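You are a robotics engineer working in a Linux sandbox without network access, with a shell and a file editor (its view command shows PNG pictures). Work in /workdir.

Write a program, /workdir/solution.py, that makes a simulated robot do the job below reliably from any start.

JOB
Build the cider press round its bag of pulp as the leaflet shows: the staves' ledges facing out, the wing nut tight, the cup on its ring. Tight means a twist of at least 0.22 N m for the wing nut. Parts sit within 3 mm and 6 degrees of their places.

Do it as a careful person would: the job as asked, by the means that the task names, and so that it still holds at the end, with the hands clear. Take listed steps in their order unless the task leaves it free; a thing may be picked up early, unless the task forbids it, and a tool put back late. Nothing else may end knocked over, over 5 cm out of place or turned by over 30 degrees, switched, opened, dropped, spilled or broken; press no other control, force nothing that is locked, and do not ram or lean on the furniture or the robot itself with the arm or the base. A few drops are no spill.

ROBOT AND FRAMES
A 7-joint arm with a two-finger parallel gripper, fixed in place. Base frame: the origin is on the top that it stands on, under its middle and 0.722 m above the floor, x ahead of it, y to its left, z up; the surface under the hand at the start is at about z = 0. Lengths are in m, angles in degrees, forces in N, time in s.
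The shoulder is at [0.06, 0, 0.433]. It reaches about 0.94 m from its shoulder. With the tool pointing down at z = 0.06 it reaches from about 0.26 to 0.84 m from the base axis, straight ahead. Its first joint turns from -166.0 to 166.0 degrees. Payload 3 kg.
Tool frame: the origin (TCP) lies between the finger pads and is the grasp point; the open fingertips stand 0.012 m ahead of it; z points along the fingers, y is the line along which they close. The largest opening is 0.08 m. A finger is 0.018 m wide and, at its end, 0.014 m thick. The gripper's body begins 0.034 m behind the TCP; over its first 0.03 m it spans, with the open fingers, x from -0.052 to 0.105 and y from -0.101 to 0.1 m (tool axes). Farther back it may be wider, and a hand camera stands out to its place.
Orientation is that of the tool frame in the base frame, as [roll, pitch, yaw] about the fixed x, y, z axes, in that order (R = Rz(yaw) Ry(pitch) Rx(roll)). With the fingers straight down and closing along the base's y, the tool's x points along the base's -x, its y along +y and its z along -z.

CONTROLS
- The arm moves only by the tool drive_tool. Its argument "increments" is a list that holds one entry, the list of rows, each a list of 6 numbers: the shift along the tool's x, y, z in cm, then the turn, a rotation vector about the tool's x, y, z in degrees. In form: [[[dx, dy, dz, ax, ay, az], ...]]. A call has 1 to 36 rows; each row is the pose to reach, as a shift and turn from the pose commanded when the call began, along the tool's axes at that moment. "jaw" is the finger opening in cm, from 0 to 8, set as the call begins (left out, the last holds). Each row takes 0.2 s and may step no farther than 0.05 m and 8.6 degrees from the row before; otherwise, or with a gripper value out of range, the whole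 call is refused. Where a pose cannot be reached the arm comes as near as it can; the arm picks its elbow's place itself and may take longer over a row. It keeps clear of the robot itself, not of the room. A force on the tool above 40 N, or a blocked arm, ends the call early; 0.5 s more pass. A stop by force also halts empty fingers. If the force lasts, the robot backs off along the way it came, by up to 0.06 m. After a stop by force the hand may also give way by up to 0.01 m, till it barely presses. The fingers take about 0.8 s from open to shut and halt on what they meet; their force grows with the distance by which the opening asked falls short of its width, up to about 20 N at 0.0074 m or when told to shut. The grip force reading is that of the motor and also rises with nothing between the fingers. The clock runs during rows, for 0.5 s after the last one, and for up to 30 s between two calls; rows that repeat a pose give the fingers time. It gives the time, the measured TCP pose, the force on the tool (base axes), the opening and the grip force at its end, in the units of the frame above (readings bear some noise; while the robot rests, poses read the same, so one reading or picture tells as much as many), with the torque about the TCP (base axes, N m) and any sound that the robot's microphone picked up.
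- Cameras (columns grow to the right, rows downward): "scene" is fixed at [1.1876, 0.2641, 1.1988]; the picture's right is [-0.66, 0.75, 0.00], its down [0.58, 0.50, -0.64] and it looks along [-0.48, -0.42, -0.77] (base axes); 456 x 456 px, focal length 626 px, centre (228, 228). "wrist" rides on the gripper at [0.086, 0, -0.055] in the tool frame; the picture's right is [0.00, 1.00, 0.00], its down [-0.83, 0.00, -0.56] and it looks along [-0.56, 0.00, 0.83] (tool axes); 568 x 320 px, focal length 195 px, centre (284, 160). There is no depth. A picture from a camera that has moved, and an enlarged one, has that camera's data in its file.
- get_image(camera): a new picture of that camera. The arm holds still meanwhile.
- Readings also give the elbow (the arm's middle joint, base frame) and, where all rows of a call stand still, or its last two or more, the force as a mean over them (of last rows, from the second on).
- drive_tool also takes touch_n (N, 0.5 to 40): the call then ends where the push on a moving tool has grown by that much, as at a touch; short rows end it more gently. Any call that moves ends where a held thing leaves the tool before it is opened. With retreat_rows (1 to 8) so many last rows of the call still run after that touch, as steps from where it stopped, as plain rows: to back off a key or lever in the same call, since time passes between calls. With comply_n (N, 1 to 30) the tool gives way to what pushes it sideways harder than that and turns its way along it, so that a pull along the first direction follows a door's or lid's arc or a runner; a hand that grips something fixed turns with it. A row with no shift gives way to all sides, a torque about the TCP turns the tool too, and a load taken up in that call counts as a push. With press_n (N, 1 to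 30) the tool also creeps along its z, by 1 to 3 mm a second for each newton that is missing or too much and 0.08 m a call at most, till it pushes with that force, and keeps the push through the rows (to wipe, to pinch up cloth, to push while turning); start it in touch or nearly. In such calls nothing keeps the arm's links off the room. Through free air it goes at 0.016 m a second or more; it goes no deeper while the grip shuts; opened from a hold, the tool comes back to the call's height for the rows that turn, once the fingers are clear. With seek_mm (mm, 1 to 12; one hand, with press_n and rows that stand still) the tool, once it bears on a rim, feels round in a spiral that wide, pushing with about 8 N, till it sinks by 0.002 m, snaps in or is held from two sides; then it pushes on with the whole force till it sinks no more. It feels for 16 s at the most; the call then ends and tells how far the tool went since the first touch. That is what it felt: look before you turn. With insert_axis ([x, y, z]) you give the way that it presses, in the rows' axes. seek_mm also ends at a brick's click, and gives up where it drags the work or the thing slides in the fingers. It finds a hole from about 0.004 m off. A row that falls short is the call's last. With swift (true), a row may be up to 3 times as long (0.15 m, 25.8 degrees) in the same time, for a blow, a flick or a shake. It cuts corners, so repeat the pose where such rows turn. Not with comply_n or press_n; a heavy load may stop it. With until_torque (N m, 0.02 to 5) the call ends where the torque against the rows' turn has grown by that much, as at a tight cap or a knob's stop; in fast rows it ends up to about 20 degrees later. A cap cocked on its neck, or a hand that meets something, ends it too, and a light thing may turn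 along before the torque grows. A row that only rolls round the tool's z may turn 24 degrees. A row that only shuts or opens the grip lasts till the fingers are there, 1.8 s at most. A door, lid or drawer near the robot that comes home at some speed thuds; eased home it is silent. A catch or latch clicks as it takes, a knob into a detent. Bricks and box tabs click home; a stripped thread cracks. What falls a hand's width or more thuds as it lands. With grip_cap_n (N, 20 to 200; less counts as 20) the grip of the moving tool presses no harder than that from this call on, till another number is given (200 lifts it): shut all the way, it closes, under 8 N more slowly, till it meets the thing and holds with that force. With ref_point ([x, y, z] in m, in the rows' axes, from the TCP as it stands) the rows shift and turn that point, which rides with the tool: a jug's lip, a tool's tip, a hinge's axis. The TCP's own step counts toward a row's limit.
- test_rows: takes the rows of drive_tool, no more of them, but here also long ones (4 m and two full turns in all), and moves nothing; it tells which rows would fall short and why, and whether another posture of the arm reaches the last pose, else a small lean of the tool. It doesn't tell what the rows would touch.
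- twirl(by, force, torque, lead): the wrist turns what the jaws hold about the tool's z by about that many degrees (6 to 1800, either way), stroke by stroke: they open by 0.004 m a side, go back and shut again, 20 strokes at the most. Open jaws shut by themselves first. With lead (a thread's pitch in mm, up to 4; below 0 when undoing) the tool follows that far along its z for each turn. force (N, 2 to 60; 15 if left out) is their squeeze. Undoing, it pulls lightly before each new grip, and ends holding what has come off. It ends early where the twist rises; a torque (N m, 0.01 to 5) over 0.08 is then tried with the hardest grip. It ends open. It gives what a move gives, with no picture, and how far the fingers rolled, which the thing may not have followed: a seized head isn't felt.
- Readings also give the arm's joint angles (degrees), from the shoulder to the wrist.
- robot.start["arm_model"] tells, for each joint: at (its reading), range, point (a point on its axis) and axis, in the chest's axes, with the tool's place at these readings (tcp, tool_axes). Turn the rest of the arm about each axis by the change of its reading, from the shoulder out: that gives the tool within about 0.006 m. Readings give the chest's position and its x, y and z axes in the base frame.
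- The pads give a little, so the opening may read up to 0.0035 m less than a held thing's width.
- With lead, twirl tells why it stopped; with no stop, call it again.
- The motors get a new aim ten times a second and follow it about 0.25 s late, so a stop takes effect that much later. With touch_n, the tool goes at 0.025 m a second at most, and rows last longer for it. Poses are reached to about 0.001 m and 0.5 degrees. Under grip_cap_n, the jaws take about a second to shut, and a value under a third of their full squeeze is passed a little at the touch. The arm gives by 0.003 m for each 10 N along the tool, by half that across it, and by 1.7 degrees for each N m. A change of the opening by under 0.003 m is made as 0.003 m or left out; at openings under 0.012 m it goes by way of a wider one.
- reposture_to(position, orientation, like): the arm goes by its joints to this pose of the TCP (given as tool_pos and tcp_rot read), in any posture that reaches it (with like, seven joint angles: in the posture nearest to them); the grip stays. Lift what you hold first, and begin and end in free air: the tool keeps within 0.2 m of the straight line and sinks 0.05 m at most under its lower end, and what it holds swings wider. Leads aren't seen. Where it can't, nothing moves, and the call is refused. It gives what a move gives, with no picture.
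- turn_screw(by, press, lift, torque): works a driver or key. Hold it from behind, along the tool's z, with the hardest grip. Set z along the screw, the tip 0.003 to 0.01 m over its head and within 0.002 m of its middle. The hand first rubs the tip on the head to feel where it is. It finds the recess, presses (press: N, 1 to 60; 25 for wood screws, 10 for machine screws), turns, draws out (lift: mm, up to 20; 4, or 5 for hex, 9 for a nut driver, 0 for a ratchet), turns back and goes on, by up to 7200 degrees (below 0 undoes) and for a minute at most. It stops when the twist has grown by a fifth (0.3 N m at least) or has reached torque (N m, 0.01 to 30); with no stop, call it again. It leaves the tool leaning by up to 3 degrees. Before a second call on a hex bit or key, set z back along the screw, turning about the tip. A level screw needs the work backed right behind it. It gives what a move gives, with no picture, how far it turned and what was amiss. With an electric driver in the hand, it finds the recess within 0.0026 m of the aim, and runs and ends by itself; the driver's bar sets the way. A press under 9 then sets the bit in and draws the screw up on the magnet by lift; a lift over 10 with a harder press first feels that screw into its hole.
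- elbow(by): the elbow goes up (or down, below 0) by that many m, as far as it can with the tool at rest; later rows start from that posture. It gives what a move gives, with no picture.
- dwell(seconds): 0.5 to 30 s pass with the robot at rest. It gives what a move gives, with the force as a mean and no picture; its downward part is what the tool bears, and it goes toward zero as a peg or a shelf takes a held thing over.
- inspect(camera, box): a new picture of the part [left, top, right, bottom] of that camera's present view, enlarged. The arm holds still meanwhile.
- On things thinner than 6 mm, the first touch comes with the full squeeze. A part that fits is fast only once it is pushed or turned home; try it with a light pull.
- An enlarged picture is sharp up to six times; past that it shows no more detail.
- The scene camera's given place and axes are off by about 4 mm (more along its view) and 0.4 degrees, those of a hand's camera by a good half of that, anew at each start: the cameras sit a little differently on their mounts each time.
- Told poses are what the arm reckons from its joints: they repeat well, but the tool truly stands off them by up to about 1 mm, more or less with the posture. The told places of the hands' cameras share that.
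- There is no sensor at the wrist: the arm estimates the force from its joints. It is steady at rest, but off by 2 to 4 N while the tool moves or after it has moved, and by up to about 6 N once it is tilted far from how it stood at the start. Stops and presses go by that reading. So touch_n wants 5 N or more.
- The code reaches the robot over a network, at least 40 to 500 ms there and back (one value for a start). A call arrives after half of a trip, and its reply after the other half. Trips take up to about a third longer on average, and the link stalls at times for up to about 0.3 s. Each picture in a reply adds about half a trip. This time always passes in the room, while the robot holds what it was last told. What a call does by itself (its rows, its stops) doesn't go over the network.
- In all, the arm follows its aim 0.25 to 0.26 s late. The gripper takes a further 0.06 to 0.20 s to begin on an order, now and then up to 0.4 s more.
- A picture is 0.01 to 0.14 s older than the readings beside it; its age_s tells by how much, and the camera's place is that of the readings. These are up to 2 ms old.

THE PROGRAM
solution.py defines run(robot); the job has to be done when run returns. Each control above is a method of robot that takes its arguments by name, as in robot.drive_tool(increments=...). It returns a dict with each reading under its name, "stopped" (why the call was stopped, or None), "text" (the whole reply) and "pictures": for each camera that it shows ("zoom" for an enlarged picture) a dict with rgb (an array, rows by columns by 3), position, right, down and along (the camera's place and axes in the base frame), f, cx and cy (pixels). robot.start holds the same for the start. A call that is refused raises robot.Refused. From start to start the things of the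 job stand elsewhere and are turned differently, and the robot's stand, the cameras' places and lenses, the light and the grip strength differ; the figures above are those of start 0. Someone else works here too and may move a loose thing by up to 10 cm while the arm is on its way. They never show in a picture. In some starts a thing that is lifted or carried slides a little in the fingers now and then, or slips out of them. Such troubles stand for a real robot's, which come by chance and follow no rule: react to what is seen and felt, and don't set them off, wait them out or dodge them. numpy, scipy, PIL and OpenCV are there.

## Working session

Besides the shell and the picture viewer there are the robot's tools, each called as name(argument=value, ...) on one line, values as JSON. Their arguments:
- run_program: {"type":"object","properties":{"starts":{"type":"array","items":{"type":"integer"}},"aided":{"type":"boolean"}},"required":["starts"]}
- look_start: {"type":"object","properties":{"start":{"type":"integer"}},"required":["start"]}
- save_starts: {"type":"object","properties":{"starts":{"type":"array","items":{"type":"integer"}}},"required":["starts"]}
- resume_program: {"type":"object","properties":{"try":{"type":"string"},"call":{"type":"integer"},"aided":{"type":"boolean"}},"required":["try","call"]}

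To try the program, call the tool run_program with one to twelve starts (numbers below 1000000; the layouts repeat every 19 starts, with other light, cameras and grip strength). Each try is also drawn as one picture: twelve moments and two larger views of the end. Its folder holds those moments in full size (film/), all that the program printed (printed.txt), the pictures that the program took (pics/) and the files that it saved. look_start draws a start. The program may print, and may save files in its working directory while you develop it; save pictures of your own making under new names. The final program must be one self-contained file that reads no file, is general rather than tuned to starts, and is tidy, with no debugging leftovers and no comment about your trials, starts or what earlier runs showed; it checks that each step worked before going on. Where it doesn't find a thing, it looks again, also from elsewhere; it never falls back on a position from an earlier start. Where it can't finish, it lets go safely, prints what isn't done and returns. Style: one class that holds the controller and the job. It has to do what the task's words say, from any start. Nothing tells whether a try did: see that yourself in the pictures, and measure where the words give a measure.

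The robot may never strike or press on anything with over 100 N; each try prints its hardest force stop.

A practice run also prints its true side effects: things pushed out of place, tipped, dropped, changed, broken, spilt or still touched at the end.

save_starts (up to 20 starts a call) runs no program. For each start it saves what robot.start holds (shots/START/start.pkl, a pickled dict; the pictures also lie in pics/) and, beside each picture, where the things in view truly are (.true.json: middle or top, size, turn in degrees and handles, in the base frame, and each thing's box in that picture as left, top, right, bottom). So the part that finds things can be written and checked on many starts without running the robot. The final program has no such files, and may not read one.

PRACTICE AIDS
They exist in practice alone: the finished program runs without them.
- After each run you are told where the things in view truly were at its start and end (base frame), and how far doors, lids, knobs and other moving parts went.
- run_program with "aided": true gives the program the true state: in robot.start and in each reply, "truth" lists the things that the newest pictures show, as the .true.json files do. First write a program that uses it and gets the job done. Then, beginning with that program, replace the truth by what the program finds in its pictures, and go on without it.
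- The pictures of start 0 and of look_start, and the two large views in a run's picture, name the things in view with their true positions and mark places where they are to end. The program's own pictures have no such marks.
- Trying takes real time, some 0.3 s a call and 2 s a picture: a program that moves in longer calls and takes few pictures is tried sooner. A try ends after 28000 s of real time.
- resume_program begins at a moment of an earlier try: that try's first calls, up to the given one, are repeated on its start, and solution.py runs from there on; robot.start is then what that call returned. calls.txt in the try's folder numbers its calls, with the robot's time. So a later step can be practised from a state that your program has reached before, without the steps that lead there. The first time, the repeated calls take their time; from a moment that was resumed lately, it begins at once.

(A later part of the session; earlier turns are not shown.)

View /workdir/pics/views.png

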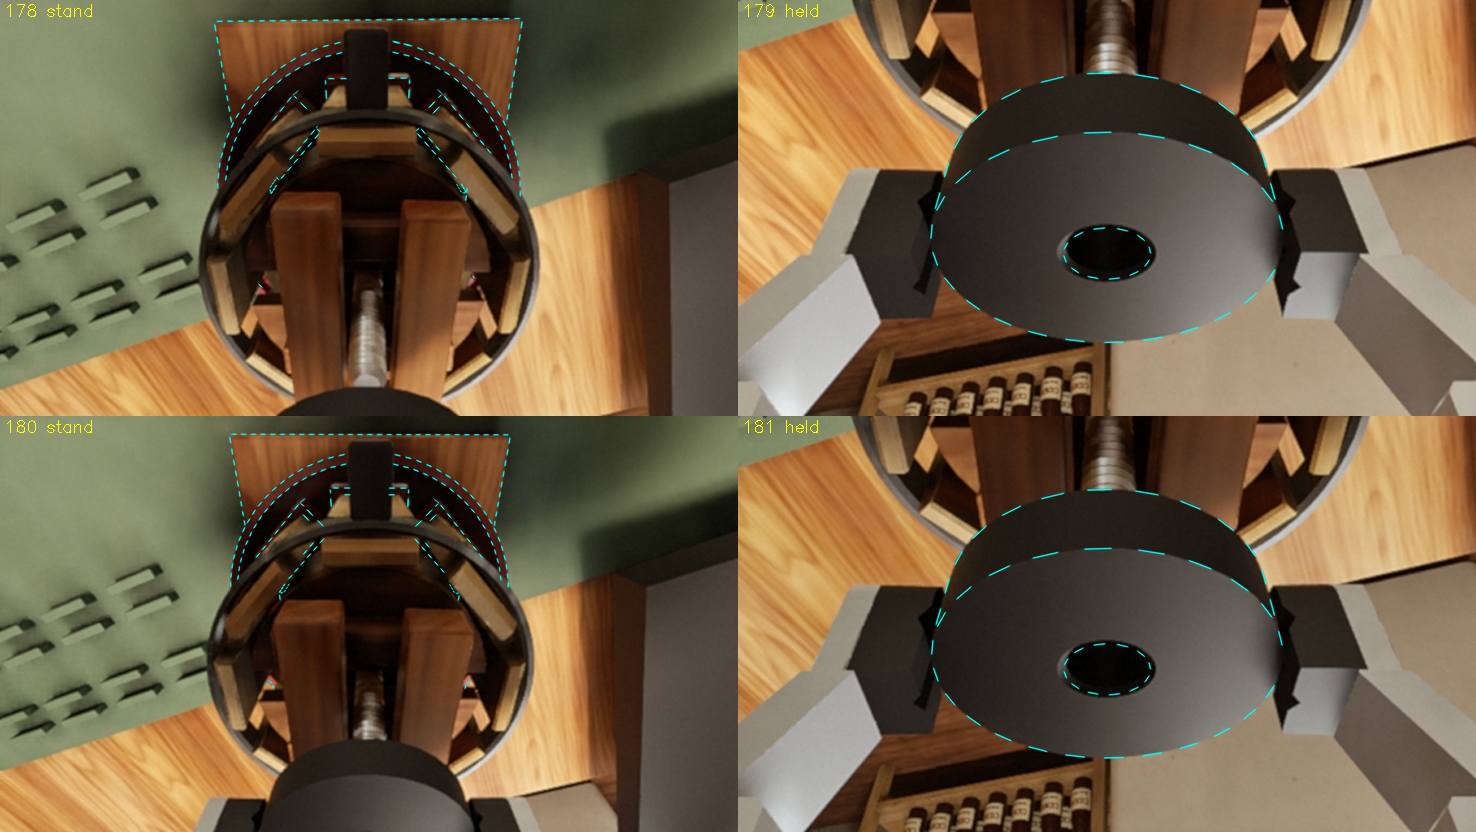

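```bash
cd /workdir; echo "=== 23"; grep -v -E "view|swing off|refused|stand moved" runs/019_start23/log.txt | sed -n '/== .* wing nut seat/,$p' | cut -c1-150 | sed -n 6,50p; echo "=== 25";  grep -v -E "view|swing off|refused|stand moved|round" runs/019_start25/log.txt | tail -24 | cut -c1-170 | head -12
```

```text
=== 23
  gripped 0.0286 0.03 26.0 [-1.7  0.3  0.9]
  held wing nut change [ 0.86 -0.25 -0.13  1.15  4.57  6.76] support [0.75] 57.24 0.0286
  drop seat caution 1.0 room 0.0128 [-74. -29.  97. 145.  47.  41.  60.]
  held wing nut change [-0.09  0.21 -0.12 -0.87  1.86 -6.25] support [0.78] 57.18 0.0286
  held wing nut change [-0.08 -0.08 -0.05  1.77 -1.97  5.66] support [0.79] 57.23 0.0286
  line up [ 0.83 -1.41 -0.45] [ 0.42  0.74 -0.15]
  held wing nut change [-0.05 -0.01 -0.07  1.75 -1.73 -0.16] support [0.8] 57.26 0.0286
  line up [-0.07 -0.25 -0.28] [ 0.18  0.06 -0.32]
  feel stopped in row 13: TOUCH short [-0.57 -0.43  4.12] force [ 1.9 -1.  -1.6]
  seated? [-0.67 -0.69  0.12]
    turned False [-0.6 -1.6 -1.9] [ 0.17 -0.27  0.12] -91.9 0.0286
    turned False [ 0.1 -3.2 -2.4] [-0.22 -0.13  0.09] -46.6 0.0286
    turned False [-0.6  0.2 -2.2] [-0.28 -0.41 -0.07] -1.6 0.0286
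    turned False [ 0.2 -0.7 -4.5] [ 0.27 -0.21  0.02] 43.3 0.0286
    turned False [-1.2 -0.8 -2.3] [-0.02 -0.3  -0.11] 88.5 0.0286
    turned False [ 0.3 -0.3 -2.3] [-0.16 -0.15 -0.03] 99.8 0.0286
  in seat [ -0.3  -0.1 215.4][ 0.1 -1.  -5.3] [0.0006, 1.02] [0.81] 77.05
  in seat [ -1.2  -0.  215.1][-0.3 -0.3 -4.9] [0.0012, 0.4] [0.85, 0.42, 0.38, 0.33] 78.36
  feel None short [-0.56  0.27 -0.21] force [-0.5  0.9  1.3]
    turned False [-4.2  1.8  1.8] [-0.12  0.03 -0.02] -36.0 0.0286
    turned False [-4.   0.9  2.1] [-0.3   0.02  0.14] 9.0 0.0286
    turned False [-3.4  1.   2.1] [-0.39  0.03  0.06] 54.2 0.0286
    turned False [-1.   1.6  1.4] [-0.35  0.1  -0.08] 99.3 0.0286
  in seat [ -2.3   0.2 214.5][  0.4   0.5 174.9] [0.0025, 0.66] [0.81, 0.49, 0.49, 0.46] 69.36
  feel None short [-0.8  -0.08  0.29] force [-0.7 -0.1  1.4]
    turned False [-0.1  0.4  1.3] [-0.28 -0.18 -0.05] -36.4 0.0286
    turned False [-5.1  1.7  1. ] [-0.3  -0.21  0.08] 8.8 0.0286
    turned False [-2.7  0.9  1.9] [-0.35 -0.1   0.15] 53.8 0.0286
    turned False [2.1 5.7 0.5] [-0.52  0.15  0.14] 99.1 0.0286
  in seat [ -2.5   0.5 213.9][-0.6 -0.6 -5.5] None [0.82, 0.49, 0.51, 0.47] 69.32
Setback: a wing nut does not sit as it should.
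wing nut [] [[0.21, False]]
  search near wing nut 4 [] [0.82, 0.82]
== 1079 wing nut seat [480.4 131.3 220.6][-0.3 -0.1 98.8] grip [ 0.  0. 20.][-180.    0. -180.] [107. -52. -94. 143. -68.  58. -36.] [-72. -55.  93. 1
  confirm wing nut [480.2 131.7 221.5][-0.6  0.1 98.9] moved [0.0009, 0.34] support 0.79 76.72
  confirm wing nut [480.2 131.5 221.9][-0.6  0.2 98.9] moved [0.0005, 0.0937] support 0.84 147.33
  feel None short [-0.67 -0.04  0.47] force [0.5 0.5 1.3]
  gripped 0.0286 0.03 26.3 [-0.2  0.2  1.4]
  STOP 1092.8 stopped in row 2: the force on the tool passed its limit at 40 N (the readings are from after the stop); the commanded pose is now the m
Setback: the hand did not get where it was to go: stopped in row 2: the force on the tool passed its limit at 40 N (the readings are from after the st
  drop seat caution 1.0 room 0.0121 [ 108.  -49.  -94.  143.  -66.   57. -132.]
  STOP 1097.2 the held thing left the tool; the commanded pose is now the measured one 0.0 [ 0.  -1.1  1. ]
Setback: the wing nut slipped out of the fingers.
wing nut [] [[0.13, False]]
  search near wing nut 4 [] [0.2, 0.36]
=== 25
  confirm stave [127.2 526.9  15.9][ 90.   0. -87.] moved [0.0008, 0.0857] support 0.82 129.11
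== 931 stave stage [127.2 526.9  15.9][ 90.   0. -87.] grip [ 0. 10. 70.][180.  50.  90.] [ 94.  49.   5. 113. -69.  47. -24.] [  92.   57.   -1.   87.    2.   86. -180.]
  confirm stave [127.  526.6  15.9][ 90.   -0.  -86.9] moved [0.0004, 0.0516] support 0.74 37.45
  confirm stave [127.6 526.7  13.6][ 91.6   0.1 -86.9] moved [0.0024, 1.61] support 0.79 75.1
Setback: a part was not where it had been.
stave [0.79] []
  search near stave 4 [['[128.  526.4  15.9][ 90.   0. -87.]', 0.79]] [0.79]
    likeness [0.86, 0.48, 0.43, 0.45]
  confirm stave [127.2 526.1  15.9][ 90.    0.  -87.2] moved [0.0009, 0.23] support 0.86 129.02
== 957 stave stage [127.2 526.1  15.9][ 90.    0.  -87.2] grip [ 0. 10. 70.][180.  50.  90.] [ 94.  49.   4. 113. -69.  47. -24.] [  92.   57.   -1.   87.    2.   86. -18
  confirm stave [127.4 526.5  13.6][ 91.   -0.1 -87. ] moved [0.0024, 1.01] support 0.77 37.39
Setback: a part was not where it had been.
```

```bash
cd /workdir; cat > tools/slips.py <<'EOF'
import sys,glob,re
for f in sorted(glob.glob('/workdir/runs/%s*/log.txt'%sys.argv[1])):
    L=open(f).read().splitlines()
    for i,l in enumerate(L):
        if 'slipped out' in l:
            j=max(k for k in range(i) if L[k].startswith('=='))
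            phase='lineup' if any('stand moved' in x for x in L[j:i]) else 'travel' if any('drop ' in x for x in L[j:i]) else 'lift'
            st=re.search(r'in row (\d+)',L[i-1]); s=[x for x in L[i:i+12] if 'search' in x]
            m=re.match(r'== (\d+) (\D+) (seat|stage) (\[.*?\]\[.*?\])',L[j])
            print(f.split('/')[3][9:],m.group(1),m.group(2),phase,st.group(1) if st else '-',re.sub(' +',' ',m.group(4)),'->',re.sub(' +',' ',s[0][14:110]) if s else '')
EOF
python3 tools/slips.py 019; grep -c "^== .*\(seat\|stage\)" runs/019*/log.txt | awk -F: '{s+=$2} END {print s, "lifts"}'; grep -h -B2 "slid in" runs/019*/log.txt | grep held | cut -c1-130
```

```text
19 335 stave lift 5 [ 488.7 -189. 9. ][ 0. 0. 82.] -> stave 4 [['[627. -33.4 4.3][-119.4 88.2 151.6]', 0.44]] [0.22, 0.28, 0.33, 0.36]
20 476 stave lift 5 [ 38.9 547.4 0. ][ 0. 0. 60.3] -> stave 4 [['[ 40.8 548. 6.5][ 57.4 -90. 0. ]', 0.75]] [0.13]
22 422 stave lift 9 [466.5 407.5 0. ][ 0. 0. 60.7] -> stave 4 [['[467.5 407.6 0. ][ 0. 0. 59.5]', 0.7]] [0.11]
22 1316 cup lift 4 [262.3 -65.6 9. ][ 0. 0. 45.5] -> cup 4 [['[261.9 -64.6 9. ][ 0. 0. -2.1]', 0.72]] [0.11]
23 1079 wing nut travel - [480.4 131.3 220.6][-0.3 -0.1 98.8] -> wing nut 4 [] [0.2, 0.36]
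24 105 stave lift 4 [ 840.7 -224.7 9. ][ 0. 0. 165.3] -> stave 3 [['[ 841.2 -225.4 9. ][ 0. 0. 165.7]', 0.7]] [0.25]
24 857 stave lift 5 [586.5 -49.3 0. ][0. 0. 0.] -> stave 4 [['[584.5 -48. 0. ][ 0. 0. -0.5]', 0.78]] [0.26]
24 1194 block lift 8 [ 140.4 -400.4 9. ][ 0. 0. -25.6] -> block 4 [['[ 123.8 -354.3 9. ][ 0. 0. 170.5]', 0.86]] [0.18]
25 248 stave lift 4 [142.5 412.5 9. ][ 0. 0. 165.4] -> stave 4 [['[143.9 411.7 9. ][ 0. 0. 164.6]', 0.77]] [0.2, 0.31, 0.34, 0.33]
27 658 half plate travel - [ 72.5 500.5 0. ][ 0. 0. 179.8] -> half plate 4 [['[-15.1 607.3 14.5][ -0.2 -1.4 104.6]', 0.46]] [0.16]
28 117 stave lift 9 [597.1 376.2 9. ][ 0. 0. -128.1] -> stave 4 [['[575.1 390.8 25.7][ 95.4 -0.4 -129.2]', 0.84]] [0.24]
28 678 stave lift 4 [485. 349.3 6.5][-87.4 -90. 0. ] -> stave 4 [['[483.5 349.5 6.5][-89.9 -90. 0. ]', 0.73]] [0.24]
28 1009 hoop travel - [696.1 120.9 9. ][ 0. 0. -157.9] -> hoop 4 [['[616.3 151.7 9. ][ 0. 0. 45.7]', 0.79]] [0.13]
29 212 stave lift 4 [249.9 684.9 9. ][ 0. 0. -70.6] -> stave 4 [['[250.5 684.6 9. ][ 0. 0. -71.1]', 0.79]] [0.34]
29 533 stave travel - [ 55.6 572. 6.5][ 74.4 -90. 0. ] -> stave 4 [['[211.1 615.1 15.5][ 88.9 -90. 0. ]', 0.78]] [0.22]
29 819 stave travel 5 [209.2 785.1 15.5][ 89.7 -90. 0. ] -> stave 4 [['[ 40.5 556.3 6.5][ 90. -90. 0.]', 0.83]] [0.18]
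29 1139 half plate lift 4 [ 18.8 499.5 0. ][ 0. 0. 59.8] -> half plate 4 [['[ 12.4 498. 0. ][ 0. 0. 62.6]', 0.73]] [0.25]
30 770 stave lift 6 [595.8 485.8 6.5][-119.3 90. 0. ] -> stave 3 [['[594. 484.3 6.5][-126. 90. 0.]', 0.86]] [0.27]
30 852 stave lift 4 [406.2 349.8 0. ][ 0. -0. -90.4] -> stave 4 [['[405.1 352.4 0. ][ 0. 0. -88.1]', 0.8]] [0.23]
255 lifts
  held stave change [ -3.08   0.13   0.49  -6.98 -44.86  -6.88] support [0.8] 50.97 0.032
  held disc change [ 0.32 -0.26 -0.21 57.81 73.83 -4.21] support [0.81] 32.5 0.0556
  held stave change [ 2.83  1.11  1.14 -8.95  2.25 -8.51] support [0.81] 31.07 0.0313
  held cup change [  0.61  -0.31  -2.34 -22.12 -85.85  11.04] support [0.49, 0.73] 57.28 0.0513
  held hoop change [-2.63  0.15  2.15 -4.4  -0.63 -9.29] support [0.51, 0.59, 0.56, 0.56] 11.13 0.0137
  held stave change [ -0.22  -1.71  -2.71 -45.28   1.64   0.44] support [0.84] 32.56 0.013
  held stave change [ 3.07  0.88 -0.12  2.94  2.9  -5.29] support [0.85] 38.04 0.032
  held stave change [ 3.79  0.38  0.99  2.93  7.34 -2.14] support [0.84] 35.77 0.0316
  held block change [  0.03  -0.04   1.29   0.87 -93.11  -3.05] support [0.76] 23.77 0.0194
  held stave change [ 2.43 -0.14  1.91 -0.15 -2.93 -5.75] support [0.84] 44.74 0.0312
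  held half plate change [  -0.06   11.15   -2.8  -554.47   -4.18   28.76] support [0.38, 0.52, 0.55, 0.49] 43.28 0.0133
```

```bash
cd /workdir && ls && ls dev tools && wc -l dev/p*.py && ls runs | tail -20
```

```text
data
dev
pics
runs
shots
solution.py
start0
tools
dev:
__pycache__
base.py
build.py
cal_test.py
dbg.py
devlib.py
ed.py
p1_geom.py
p2_arm.py
p3_vision.py
p4_shapes.py
p4b_grips.py
p5_find.py
p6_control.py
p7_plan.py
p8_job.py
resume.py
resume.txt
show_found.py
t_cases.py
t_drag.py
t_find.py
t_last4.py
t_map.py
t_mat.py
t_plan.py
t_ref.py
t_seats.py
t_views.py
t_why.py
t_why2.py
x_drag.py
x_nut.py
x_socket.py

tools:
mont.py
plan_all.sh
res.sh
slips.py
   201 dev/p1_geom.py
    69 dev/p2_arm.py
   186 dev/p3_vision.py
   106 dev/p4_shapes.py
   146 dev/p4b_grips.py
   218 dev/p5_find.py
   288 dev/p6_control.py
   226 dev/p7_plan.py
   469 dev/p8_job.py
  1909 total
016_start8
017_start0
017_start13
017_start14
017_start17
017_start2
017_start7
018_start14
019_start19
019_start20
019_start21
019_start22
019_start23
019_start24
019_start25
019_start26
019_start27
019_start28
019_start29
019_start30
```

```bash
cd /workdir && cat dev/p1_geom.py dev/dbg.py dev/p2_arm.py dev/p3_vision.py
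```

```text
"""Builds the cider press round its bag of pulp.

The hand camera finds the parts by fitting their known shapes to the edges in its pictures.
Each part is then gripped in a way that the arm reaches and that keeps the hand clear of
everything else, measured again in the fingers, set down by touch and checked in its place.
Lengths are in metres and angles in degrees, except in the shapes, which are drawn in mm.
"""
from functools import lru_cache
from itertools import product, takewhile
from types import SimpleNamespace as Record

import cv2
import numpy as np
from scipy.linalg import block_diag
from scipy.ndimage import gaussian_filter1d
from scipy.spatial import ConvexHull, cKDTree
from scipy.spatial.transform import Rotation

MM = 0.001
PATCH = 0.012
X, Y, Z = np.eye(3)


# ---------------------------------------------------------------- poses (4 x 4 matrices)

def unit(v):
    v = np.asarray(v, float)
    return v / np.maximum(np.linalg.norm(v, axis=-1, keepdims=True), 1e-12)


def pose(place=(0, 0, 0), axes=None):
    t = np.eye(4)
    t[:3, 3] = place
    if axes is not None:
        t[:3, :3] = axes
    return t


def shift(x=0.0, y=0.0, z=0.0):
    return pose((x, y, z))


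def turn(axis, degrees):
    return pose(axes=Rotation.from_rotvec(np.radians(degrees) * np.asarray(axis)).as_matrix())


def inverse(t):
    return np.linalg.inv(t)


def carry(t, points):
    return np.asarray(points) @ t[:3, :3].T + t[:3, 3]


def twisted(t, twist):
    """The pose shifted by twist[:3] and turned about its own origin by twist[3:] (radians)."""
    return pose(t[:3, 3] + twist[:3], Rotation.from_rotvec(twist[3:]).as_matrix() @ t[:3, :3])


def twist_between(a, b):
    return np.r_[b[:3, 3] - a[:3, 3], Rotation.from_matrix(b[:3, :3] @ a[:3, :3].T).as_rotvec()]


def gap(a, b):
    """Distance and angle between two poses."""
    twist = twist_between(a, b)
    return np.linalg.norm(twist[:3]), np.degrees(np.linalg.norm(twist[3:]))


def angle(u, v):
    return np.degrees(np.arccos(np.clip(np.dot(unit(u), unit(v)), -1, 1)))


def heading(degrees):
    return np.array([np.cos(np.radians(degrees)), np.sin(np.radians(degrees)), 0.0])


def bearing(v):
    return np.degrees(np.arctan2(v[1], v[0]))


# ---------------------------------------------------------------- shapes (unions of convex solids)

def box(x0, x1, y0, y1, z0, z1):
    return np.array(list(product((x0, x1), (y0, y1), (z0, z1))), float)


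def lathe(*profile, sides=24, start=0, end=360):
    """Corners of a round solid, or of a sector of it, from (radius, height) pairs."""
    return np.array([r * heading(a) + h * Z for r, h in profile
                     for a in np.linspace(start, end, sides + 1)])


def tube(inner, outer, z0, z1, sides=36, skip=0):
    step = 360 / sides
    return [lathe((inner, z0), (outer, z0), (inner, z1), (outer, z1), sides=1, start=k * step,
                  end=(k + 1) * step) for k in range(skip, sides - skip)]


def depth_in(shape, points):
    """For each point and solid, how far the point lies outside (below 0: inside) that solid."""
    return np.maximum.reduceat(points @ shape.planes[:, :3].T + shape.planes[:, 3], shape.first, axis=1)


def make_shape(solids, unseen=(), circles=(), piece=6, grain=4, above=-np.inf):
    """Planes, short edge pieces and skin points of solids, the points in patches round fewer marks.

    The unseen solids give no edges; circles (x, z, radius, facing up 1 or down -1) add some.
    """
    planes, first, edges, rims, faces, corners, core = [], [], [], [], [], [], []
    for index, solid in enumerate([*solids, *unseen]):
        solid = np.asarray(solid) * MM
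        hull = ConvexHull(solid)
        first.append(len(planes))
        planes.extend(np.unique(hull.equations.round(7), axis=0))
        corners.extend(solid[hull.vertices])
        core.extend(np.concatenate(np.linspace(solid.mean(0) + 0 * solid, solid, 5)[:4]))
        for i, (face, beside) in enumerate(zip(hull.simplices, hull.neighbors)):
            for k, j in enumerate(beside):
                n1, n2 = hull.equations[[i, j], :3]
                a, b = solid[np.delete(face, k)]
                if j > i and n1 @ n2 < 0.9:
                    rims.extend(np.linspace(a, b, int(2 * np.linalg.norm(b - a) / (grain * MM)) + 2))
                if j > i and n1 @ n2 < 0.9999 and index < len(solids):
                    count = max(1, round(np.linalg.norm(b - a) / (piece * MM)))
                    edges += [(a + (b - a) * (s + 0.5) / count, (b - a) / (2 * count), n1, n2)
                              for s in range(count)]
            a, b, c = solid[face]
            count = int(np.linalg.norm([a - b, b - c, c - a], axis=1).max() / (grain * MM)) + 1
            u, v = np.triu_indices(count + 1)
            faces.extend(a + np.outer(u, b - a) / count + np.outer(count - v, c - a) / count)
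    shape = Record(planes=np.array(planes), first=np.array(first), corners=np.array(corners),
                   core=thinned(np.array(core), 4 * MM))
    edges = np.array(edges).reshape(-1, 4, 3)
    for out, other in ((2, 3), (3, 2)):
        out, other = edges[:, out], edges[:, other]
        inward = unit(out * np.sum(out * other, 1, keepdims=True) - other)
        edges = edges[depth_in(shape, edges[:, 0] + (0.3 * inward + 0.1 * out) * MM).min(1) > 0]
    for x, z, radius, facing in circles:
        count = max(12, round(2 * np.pi * radius / piece))
        edges = np.r_[edges, [(np.array([x, 0, z]) * MM + radius * MM * heading(a),
                               heading(a + 90) * np.pi * radius * MM / count, facing * Z, facing * Z)
                              for a in np.arange(count) * 360 / count]]
    shape.mid, shape.half, shape.n1, shape.n2 = edges.transpose(1, 0, 2)
    shape.sharp = (np.sum(shape.n1 * shape.n2, 1) < 0.87) | (shape.n1 == shape.n2).all(1)
    shape.skin = np.r_[thinned(np.array(rims), grain * MM / 2), thinned(np.array(faces), grain * MM)]
    sides = np.split(shape.planes, first[1:])
    shape.sides = np.stack([np.resize(side, (max(map(len, sides)), 4)) for side in sides], 1)
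    shape.skin = shape.skin[shape.skin[:, 2] > above * MM]
    shape.marks = thinned(shape.skin, PATCH)
    shape.patch = cKDTree(shape.marks).query(shape.skin)[1]
    shape.low, shape.high = shape.corners.min(0), shape.corners.max(0)
    shape.centre = (shape.low + shape.high) / 2
    shape.radius = np.linalg.norm(shape.corners - shape.centre, axis=1).max()
    return shape


def thinned(points, cell):
    return points[np.unique(np.round(points / cell), axis=0, return_index=True)[1]]


def hidden(shape, at, eye, points):
    """Which of the points the shape, standing at that pose, hides from the eye."""
    back = inverse(at)
    eye, points = carry(back, eye), carry(back, points)
    ray = points - eye
    share = np.clip(ray @ (shape.centre - eye) / np.sum(ray * ray, 1), 0, 1)
    near = np.linalg.norm(eye + ray * share[:, None] - shape.centre, axis=1) < shape.radius
    result = np.zeros(len(points), bool)
    if near.any():
        start = shape.planes[:, :3] @ eye + shape.planes[:, 3] + 0.15 * MM
        rate = ray[near] @ shape.planes[:, :3].T + 1e-12
        cross = -start / rate
        enter = np.maximum.reduceat(np.where(rate < 0, cross, 0), shape.first, axis=1)
        leave = np.minimum.reduceat(np.where(rate > 0, cross, 1), shape.first, axis=1)
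        result[near] = (np.maximum(enter, 0) < np.minimum(leave, 1)).any(1)
    return result


def make_clutter(things):
    """The things' skins, kept for quick questions about the room between them."""
    points, marks = (np.concatenate([carry(t.pose, getattr(t.shape, key)) for t in things]) for key in ("skin", "marks"))
    firsts = np.cumsum([0, *[len(t.shape.marks) for t in things]])
    columns = [np.ascontiguousarray(np.c_[p, np.ones(len(p))].T, np.float32) for p in (points, marks)]
    return Record(tree=cKDTree(marks), points=columns[0], marks=columns[1],
                  patch=np.concatenate([t.shape.patch + first for t, first in zip(things, firsts)]))


def gaps_to(shape, at, columns):
    """How far points (columns of x, y, z, 1) lie outside the shape at that pose."""
    return (np.float32(shape.sides @ inverse(at)) @ columns).max(0).min(0)


def clearance(shape, at, clutter, most=0.02):
    """Free space between the shape at that pose and the clutter; below 0 where they cut into each other."""
    gaps = gaps_to(shape, at, clutter.marks)
    least = min(most, gaps.min())
    if least < -MM:
        return least
    near = np.flatnonzero((gaps < least + PATCH).take(clutter.patch))
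    return gaps_to(shape, at, clutter.points[:, near]).min(initial=least)
import pickle, os, time, warnings
warnings.filterwarnings('ignore',message='Gimbal')
np.set_printoptions(suppress=True, linewidth=200, legacy='1.25')
def _r(x):
    if isinstance(x,(np.ndarray,float,np.floating)): return np.round(x,4 if np.abs(x).max(initial=0)<0.1 else 2)
    if isinstance(x,(list,tuple)): return [_r(y) for y in x]
    return x
import builtins,sys
_live=os.path.basename(os.getcwd())[:3].isdigit()
_out=open('log.txt','w') if _live else sys.stdout
def print(*a,**k):
    if _live and 'file' not in k: builtins.print(*a,file=_out,flush=True)
    builtins.print(*a,**k)
def log(*a):
    builtins.print(*[str(_r(x)).replace('the force on the tool changed by as much as was asked; the commanded pose now lies on the row\'s line, as far along as the tool got','TOUCH') for x in a],file=_out,flush=True)
def show(T):
    return '%s%s'%((T[:3,3]*1000).round(1),Rotation.from_matrix(T[:3,:3]).as_euler('xyz',degrees=True).round(1))
_n=[0]
def log_view(tag,view,things,others):
    if not os.path.basename(os.getcwd())[:3].isdigit(): return
    _n[0]+=1; log('   [view %d]'%_n[0])
    cv2.imwrite('v%03d.png'%_n[0],view.image[...,::-1].astype(np.uint8))
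    pickle.dump(dict(tag=tag,view={k:v for k,v in vars(view).items() if k not in('image','blockers')},things=[(t.name,t.pose) for t in things],
        others=[(t.name,t.pose) for t in others if not any(t is x for x in things)],blockers=[b.shape.high[1] for b in view.blockers]),open('v%03d.pk'%_n[0],'wb'))
_k=[0]
def log_state(job):
    _k[0]+=1
    log('## state',_k[0],'time',job.reply['time'],'cpu %.0f'%time.process_time())
    pickle.dump(dict(mount=job.mount,things=[(t.name,t.pose,[i for i,s in enumerate(LEAFLET) if s is t.seat]) for t in job.things],time=job.reply['time'],
        held=[i for i,t in enumerate(job.things) if t is job.held],hold=job.hold,grip=job.grip,start=dict(arm_model=job.robot.start['arm_model'],pictures=job.robot.start['pictures'])),open('state%02d.pk'%_k[0],'wb'))
def log_swing(job,joints):
    d=np.abs(job.joints-joints).max()
    if d>3: log('   swing off',d,job.joints.round(),joints.round(),job.stopped)
def log_views(tag,views,things,others):
    for v in views[:4]: log_view(tag,v,things,others)
def log_likeness(fits,views):
    if len(views)<3 and views[0].f>400: log('    likeness',[round(t.support,2) for t in fits])
def log_stop(job):
    if job.stopped and 'changed by as much' not in job.stopped and 'torque grew' not in job.stopped: log('  STOP',job.reply['time'],job.stopped,job.width,job.force)
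def log_move(job,m,seat):
    if not m.goal: log('== %.0f'%job.reply['time'],seat.name,'DRAG',show(m.thing.pose),'to',show(m.end),m.opening,m.joints[1].round(),job.caution)
    else: log('== %.0f'%job.reply['time'],seat.name,'seat' if m.goal.seat else 'stage',show(m.thing.pose),'grip',show(m.grip.pose),m.pick.joints[1].round(),m.drop.joints[1].round(),job.caution,'cpu %.0f'%time.process_time())
def log_truth(job,tag=''):
    if 'truth' not in job.robot.start: return
    T=job.robot.get_image(camera='scene')['truth']+job.robot.get_image(camera='wrist')['truth']
    log('  truth',tag,sorted({(t['name'][-7:],*np.round(1000*np.array(t['centre'])).astype(int).tolist(),t.get('yaw')) for t in T if not tag or tag in t['name']},key=str))


# ---------------------------------------------------------------- the arm's kinematics

SHOULDER = np.array([0.06, 0.0, 0.433])
UPPER_ARM, FOREARM, ELBOW_OFFSET = 0.316, 0.384, 0.0825
LINKS = [pose(SHOULDER), turn(X, -90), turn(X, 90) @ shift(z=UPPER_ARM),
         turn(X, 90) @ shift(ELBOW_OFFSET), turn(X, -90) @ shift(-ELBOW_OFFSET, 0, FOREARM),
         turn(X, 90), turn(X, 90) @ shift(0.088)]
FLANGE = shift(z=0.207)
READING_SIGN = np.array([1, 1, 1, -1, 1, -1, 1])
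READING_ZERO = np.array([0, 0, 0, 0, 0, 180, 180])

# Balls that cover the arm: link, centre in the link's frame (mm), radius (mm).
ARM_BALLS = [(0, 0, 70, 0, 60), (0, 0, -70, 0, 60), (2, 0, 0, -190, 60), (2, 0, 0, -110, 60), (2, 82, 60, 0, 62),
             (3, 0, 0, 60, 62), (3, -82, 80, 0, 62), (4, 0, 0, -220, 60), (4, 0, 50, -160, 55),
             (4, 0, 80, -100, 42), (4, 0, 82, -45, 45), (4, 0, 78, 0, 54), (5, 0, 0, -5, 54), (5, 45, 10, 0, 50),
             *[(6, 0, 0, z, 48) for z in (-42, -10, 22, 54, 86)]]
BALL_LINK = np.array([ball[0] for ball in ARM_BALLS])
BALL_PLACE = np.array([[*ball[1:4], 1000] for ball in ARM_BALLS]) * MM
BALL_SIZE = np.array([ball[4] for ball in ARM_BALLS]) * MM


def spin(radians):
    t = np.zeros(np.shape(radians) + (4, 4))
    t[..., 0, 0] = t[..., 1, 1] = np.cos(radians)
    t[..., 1, 0] = np.sin(radians)
    t[..., 0, 1] = -t[..., 1, 0]
    t[..., 2, 2] = t[..., 3, 3] = 1
    return t


def link_poses(joints):
    """Poses of the seven links and of the tool for joint readings (..., 7)."""
    q = np.radians(np.asarray(joints) * READING_SIGN + READING_ZERO)
    t, frames = np.eye(4), []
    for k, link in enumerate(LINKS):
        t = t @ link @ spin(q[..., k])
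        frames.append(t)
    return np.stack([*frames, t @ FLANGE], -3)


def arm_balls(frames):
    return np.einsum("...kij,kj->...ki", frames[..., BALL_LINK, :3, :], BALL_PLACE)


def solve_arm(tool, rolls):
    """Joint readings (roll, 4 branches, 7) that put the tool there; NaN where none do."""
    q7 = np.radians(rolls + READING_ZERO[6])
    wrist = tool @ inverse(FLANGE) @ spin(-q7) @ inverse(LINKS[6])
    u = np.einsum("nji,nj->ni", wrist[:, :3, :3], SHOULDER - wrist[:, :3, 3])
    upper, fore = complex(-ELBOW_OFFSET, -UPPER_ARM), complex(-ELBOW_OFFSET, FOREARM)
    with np.errstate(invalid="ignore"):
        bend = np.arccos((abs(upper) ** 2 + abs(fore) ** 2 - np.sum(u * u, 1)) / (2 * abs(upper) * abs(fore)))
        q4 = np.angle(upper) - np.angle(fore) + bend
        v = upper * np.exp(-1j * q4) - fore
        lean = np.arcsin(u[:, 2] / v.real)
    answers = []
    for q5 in (lean, np.pi - lean):
        q6 = np.arctan2(v.imag, v.real * np.cos(q5)) - np.arctan2(u[:, 1], u[:, 0])
        below = LINKS[3] @ spin(q4) @ LINKS[4] @ spin(q5) @ LINKS[5] @ spin(q6)
        r = wrist[:, :3, :3] @ below[:, :3, :3].transpose(0, 2, 1)
        for side in (1, -1):
            answers.append(np.c_[np.arctan2(side * r[:, 1, 2], side * r[:, 0, 2]),
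                                 side * np.arccos(np.clip(r[:, 2, 2], -1, 1)),
                                 np.arctan2(side * r[:, 2, 1], -side * r[:, 2, 0]), q4, q5, q6, q7])
    joints = (np.degrees(np.stack(answers, 1)) - READING_ZERO) * READING_SIGN
    joints[..., :6] = (joints[..., :6] + 180) % 360 - 180
    return joints


# ---------------------------------------------------------------- pictures and edge fitting

def leeway(across, up, tilt, yaw):
    """The twists (columns) by which a pose may be off: across and up in mm, tilt and yaw in degrees."""
    return np.diag(np.r_[np.array([across, across, up]) * MM, np.radians([tilt, tilt, yaw])])


def leeway_in_hand(tool, origin, slide, swivel):
    """The same for a thing between the pads: it can slide along them and swivel between them."""
    axes = tool[:3, :3]
    turns = axes * np.radians([0.5, swivel, 1.0])
    return np.block([[axes * np.array([slide, 0.5, slide]) * MM, np.cross(turns.T, origin - tool[:3, 3]).T],
                     [np.zeros((3, 3)), turns]])


STEADY = leeway(0, 0, 0, 0)
JITTER = leeway(0.3, 0.3, 0.04, 0.04)


def make_view(picture, mount=None):
    """A picture with its camera; mount corrects the camera's told pose."""
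    axes = Rotation.from_matrix(np.array([picture[k] for k in ("right", "down", "along")]).T)
    told = pose(picture["position"], axes.as_matrix())
    return Record(told=told, pose=told if mount is None else told @ mount, f=picture["f"],
                  centre=np.array([picture["cx"], picture["cy"]]) - 0.5,
                  size=np.array(picture["rgb"].shape[1::-1]), blockers=[],
                  image=picture["rgb"].astype(np.float32))


def project(view, points):
    local = (points - view.pose[:3, 3]) @ view.pose[:3, :3]
    return view.centre + view.f * local[..., :2] / np.maximum(local[..., 2:], 1e-3)


def in_frame(view, points, border=3):
    pixels = project(view, points)
    return ((pixels > border) & (pixels < view.size - 1 - border)).all(-1)


def sample(view, points, image=None):
    """Picture values at a two-dimensional array of points."""
    pixels = project(view, points).astype(np.float32)
    return cv2.remap(view.image if image is None else image, pixels, None, cv2.INTER_LINEAR,
                     borderMode=cv2.BORDER_REPLICATE)


def in_sight(view, points, others):
    seen = in_frame(view, points)
    for other in [*others, *view.blockers]:
        if seen.any():
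            seen[seen] = ~hidden(other.shape, other.pose, view.pose[:3, 3], points[seen])
    return seen


def showing(shape, eye):
    """Which edge pieces are outlines or creases that face the eye (given in the shape's frame)."""
    face1, face2 = (np.sum(n * (shape.mid - eye), 1) < 0 for n in (shape.n1, shape.n2))
    return (face1 != face2) | (shape.sharp & face1)


def edge_profiles(view, thing, others, reach, steps=41):
    """For each visible edge piece, how edge-like the picture is within reach across it."""
    shape, eye = thing.shape, view.pose[:3, 3]
    mid, half = carry(thing.pose, shape.mid), shape.half @ thing.pose[:3, :3].T
    across = np.cross(half, unit(mid - eye))
    keep = showing(shape, carry(inverse(thing.pose), eye)) & (np.linalg.norm(across, axis=1) > 0.4 * MM)
    keep[keep] = in_sight(view, mid[keep], [thing, *others])
    if not keep.any():
        return None
    mid, half, length = mid[keep], half[keep], 2 * np.linalg.norm(across[keep], axis=1)
    across = unit(across[keep])
    pixel = np.median((mid - eye) @ view.pose[:3, 2]) / view.f
    offsets = np.linspace(-reach, reach, steps)
    step = offsets[1] - offsets[0]
    image = cv2.GaussianBlur(view.image, None, 0.6 * step / pixel) if step > pixel else view.image
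    lines = mid[:, None] + offsets[:, None] * across[:, None]
    strip = np.mean([sample(view, lines + s * half[:, None], image) for s in np.linspace(-0.8, 0.8, 5)], 0)
    width = max(0.7 * pixel / step, 0.8)
    level = gaussian_filter1d(strip, 6 * width, axis=1, mode="nearest")
    level = 0.5 * level + 0.5 * level.mean(2, keepdims=True) + 12
    slope = np.linalg.norm(gaussian_filter1d(strip, width, axis=1, order=1, mode="nearest") / level, axis=2) * width
    return Record(view=view, index=np.flatnonzero(keep), mid=mid, across=across, pixel=pixel, slope=slope,
                  strength=slope / (slope + 0.03), reach=reach, step=step, weight=np.minimum(length / (6 * MM), 1))


def edge_peaks(edges, most=4):
    """Offsets and strengths of the strongest edges found across each piece."""
    before, at, after = edges.slope[:, :-2], edges.slope[:, 1:-1], edges.slope[:, 2:]
    peak = (at >= before) & (at > after)
    fraction = 0.5 * (before - after) / np.minimum(before - 2 * at + after, -1e-9)
    offset = (np.arange(1, at.shape[1] + 1) + fraction * peak) * edges.step - edges.reach
    strength = edges.strength[:, 1:-1] * peak
    best = np.argsort(-strength, axis=1)[:, :most]
    return np.take_along_axis(offset, best, 1), np.take_along_axis(strength, best, 1)


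def lever(edges, origin):
    """How a twist about the origin moves each edge piece across itself."""
    return np.c_[edges.across, np.cross(edges.mid - origin, edges.across)]


def search_pose(thing, views, others, spread, rng):
    """Moves the thing, within about its spread, to where its edges agree best."""
    corners = thing.shape.corners @ thing.pose[:3, :3].T
    swept = np.linalg.norm(spread[:3].T + np.cross(spread[3:].T, corners[:, None]), axis=2).max()
    found = [e for e in (edge_profiles(v, thing, others, np.clip(2.6 * swept, 3 * MM, 25 * MM), 61) for v in views) if e]
    if not found:
        return
    levers = np.concatenate([lever(e, thing.pose[:3, 3]) for e in found]) @ spread / found[0].step
    merit = np.concatenate([(e.strength - gaussian_filter1d(e.strength, max(8, 3 * e.pixel / e.step), axis=1))
                            * e.weight[:, None] for e in found])
    merit[:, [0, -1]] = 0
    chosen = rng.permutation(len(merit))[:400]
    levers, merit, rows = levers[chosen], merit[chosen], np.arange(len(chosen))
    tries = np.r_[np.zeros((1, 6)), rng.normal(size=(2000, 6))]
    for blur in (2.5, 1.8, 1.2, 0.8, 0.6):
        columns = np.clip(np.rint(tries @ levers.T + 30), 0, 60).astype(int)
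        score = gaussian_filter1d(merit, blur, axis=1)[rows, columns].mean(1)
        best = tries[np.argsort(0.001 * np.sum(tries ** 2, 1) - score)[:20]]
        tries = np.r_[best, np.repeat(best, 30, 0) + rng.normal(size=(600, 6)) * blur / 12]
    thing.pose = twisted(thing.pose, spread @ best[0])


def settle_poses(things, spreads, views, others, reach, mount_spread=STEADY, view_spread=STEADY):
    """Least-squares fit of the things' edges to the nearest ones in the pictures.

    Each thing may move by about its spread. The camera's common error (which is returned) and
    each picture's own are fitted too, as far as their spreads allow.
    """
    found, blocks = [], []
    for (i, thing), (k, view) in product(enumerate(things), enumerate(views)):
        e = edge_profiles(view, thing, [t for t in [*things, *others] if t is not thing], reach)
        if e:
            own = -lever(e, view.pose[:3, 3]) @ np.kron(np.eye(2), view.pose[:3, :3])
            blocks.append(np.c_[own, np.kron(np.eye(len(things))[i], lever(e, thing.pose[:3, 3])),
                                np.kron(np.eye(len(views))[k], own)])
            found.append(e)
    if not found:
        return np.zeros(6)
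    scale = block_diag(mount_spread, *spreads, *[view_spread] * len(views))
    levers = np.concatenate(blocks) @ scale
    offsets, strengths = (np.concatenate(p) for p in zip(*map(edge_peaks, found)))
    noise = np.concatenate([np.full(len(e.mid), 0.15 * MM + 0.3 * e.pixel) for e in found])
    weight = np.concatenate([e.weight for e in found]) / (2 * noise) ** 2
    rows, x = np.arange(len(levers)), np.zeros(len(scale))
    for share in (0.5, 0.4, 0.3, 0.2, 0.15, 0.1):
        width = np.maximum(share * reach, 1.5 * noise)[:, None]
        likely = strengths ** 2 * np.exp(-0.5 * ((offsets - (levers @ x)[:, None]) / width) ** 2)
        best = likely.argmax(1)
        weighted = levers.T * weight * likely[rows, best]
        x = np.linalg.solve(weighted @ levers + np.eye(len(x)), weighted @ offsets[rows, best])
    twists = (scale @ x).reshape(-1, 6)
    for thing, twist in zip(things, twists[1:]):
        thing.pose = twisted(thing.pose, twist)
    return twists[0]


def edge_support(thing, views, others):
    """How well (0 to 1) the pictures bear out all of the thing's visible edges, and their count."""
    hits, seen = np.zeros((2, len(thing.shape.mid)))
    for view in views:
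        pixel = np.linalg.norm(thing.pose[:3, 3] - view.pose[:3, 3]) / view.f
        e = edge_profiles(view, thing, others, 2 * MM + 2 * pixel, 21)
        if e:
            offset, strength = edge_peaks(e)
            clear = np.minimum(2 * strength / (3 - 2 * strength), 1) ** 2
            hits[e.index] += e.weight * (clear * np.exp(-0.5 * (offset / (0.5 * MM + 0.5 * e.pixel)) ** 2)).max(1)
            seen[e.index] += e.weight
    return (np.maximum(hits / (seen + 1e-9), 0.02) ** 0.2 @ seen / (seen.sum() + 1)) ** 5, seen.sum()


def refit(thing, views, others, spread, rng):
    """Fits the thing to the pictures that show it and notes how well they bear it out."""
    middle = carry(thing.pose, thing.shape.centre)
    views = sorted((v for v in views if in_frame(v, carry(thing.pose, thing.shape.marks)).mean() > 0.15),
                   key=lambda v: np.linalg.norm(v.pose[:3, 3] - middle) / v.f)[:7]
    others = [t for t in others if t is not thing]
    pixel = np.mean([np.linalg.norm(v.pose[:3, 3] - middle) / v.f for v in views] or [0])
    if np.abs(spread[:3]).max() > 1.6 * MM:
        search_pose(thing, views, others, spread, rng)
    for reach in (2 * MM + 1.5 * pixel, 1 * MM + pixel):
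        settle_poses([thing], [spread], views, others, reach, view_spread=JITTER)
    thing.support, thing.evidence = edge_support(thing, views, others)
    return thing
```

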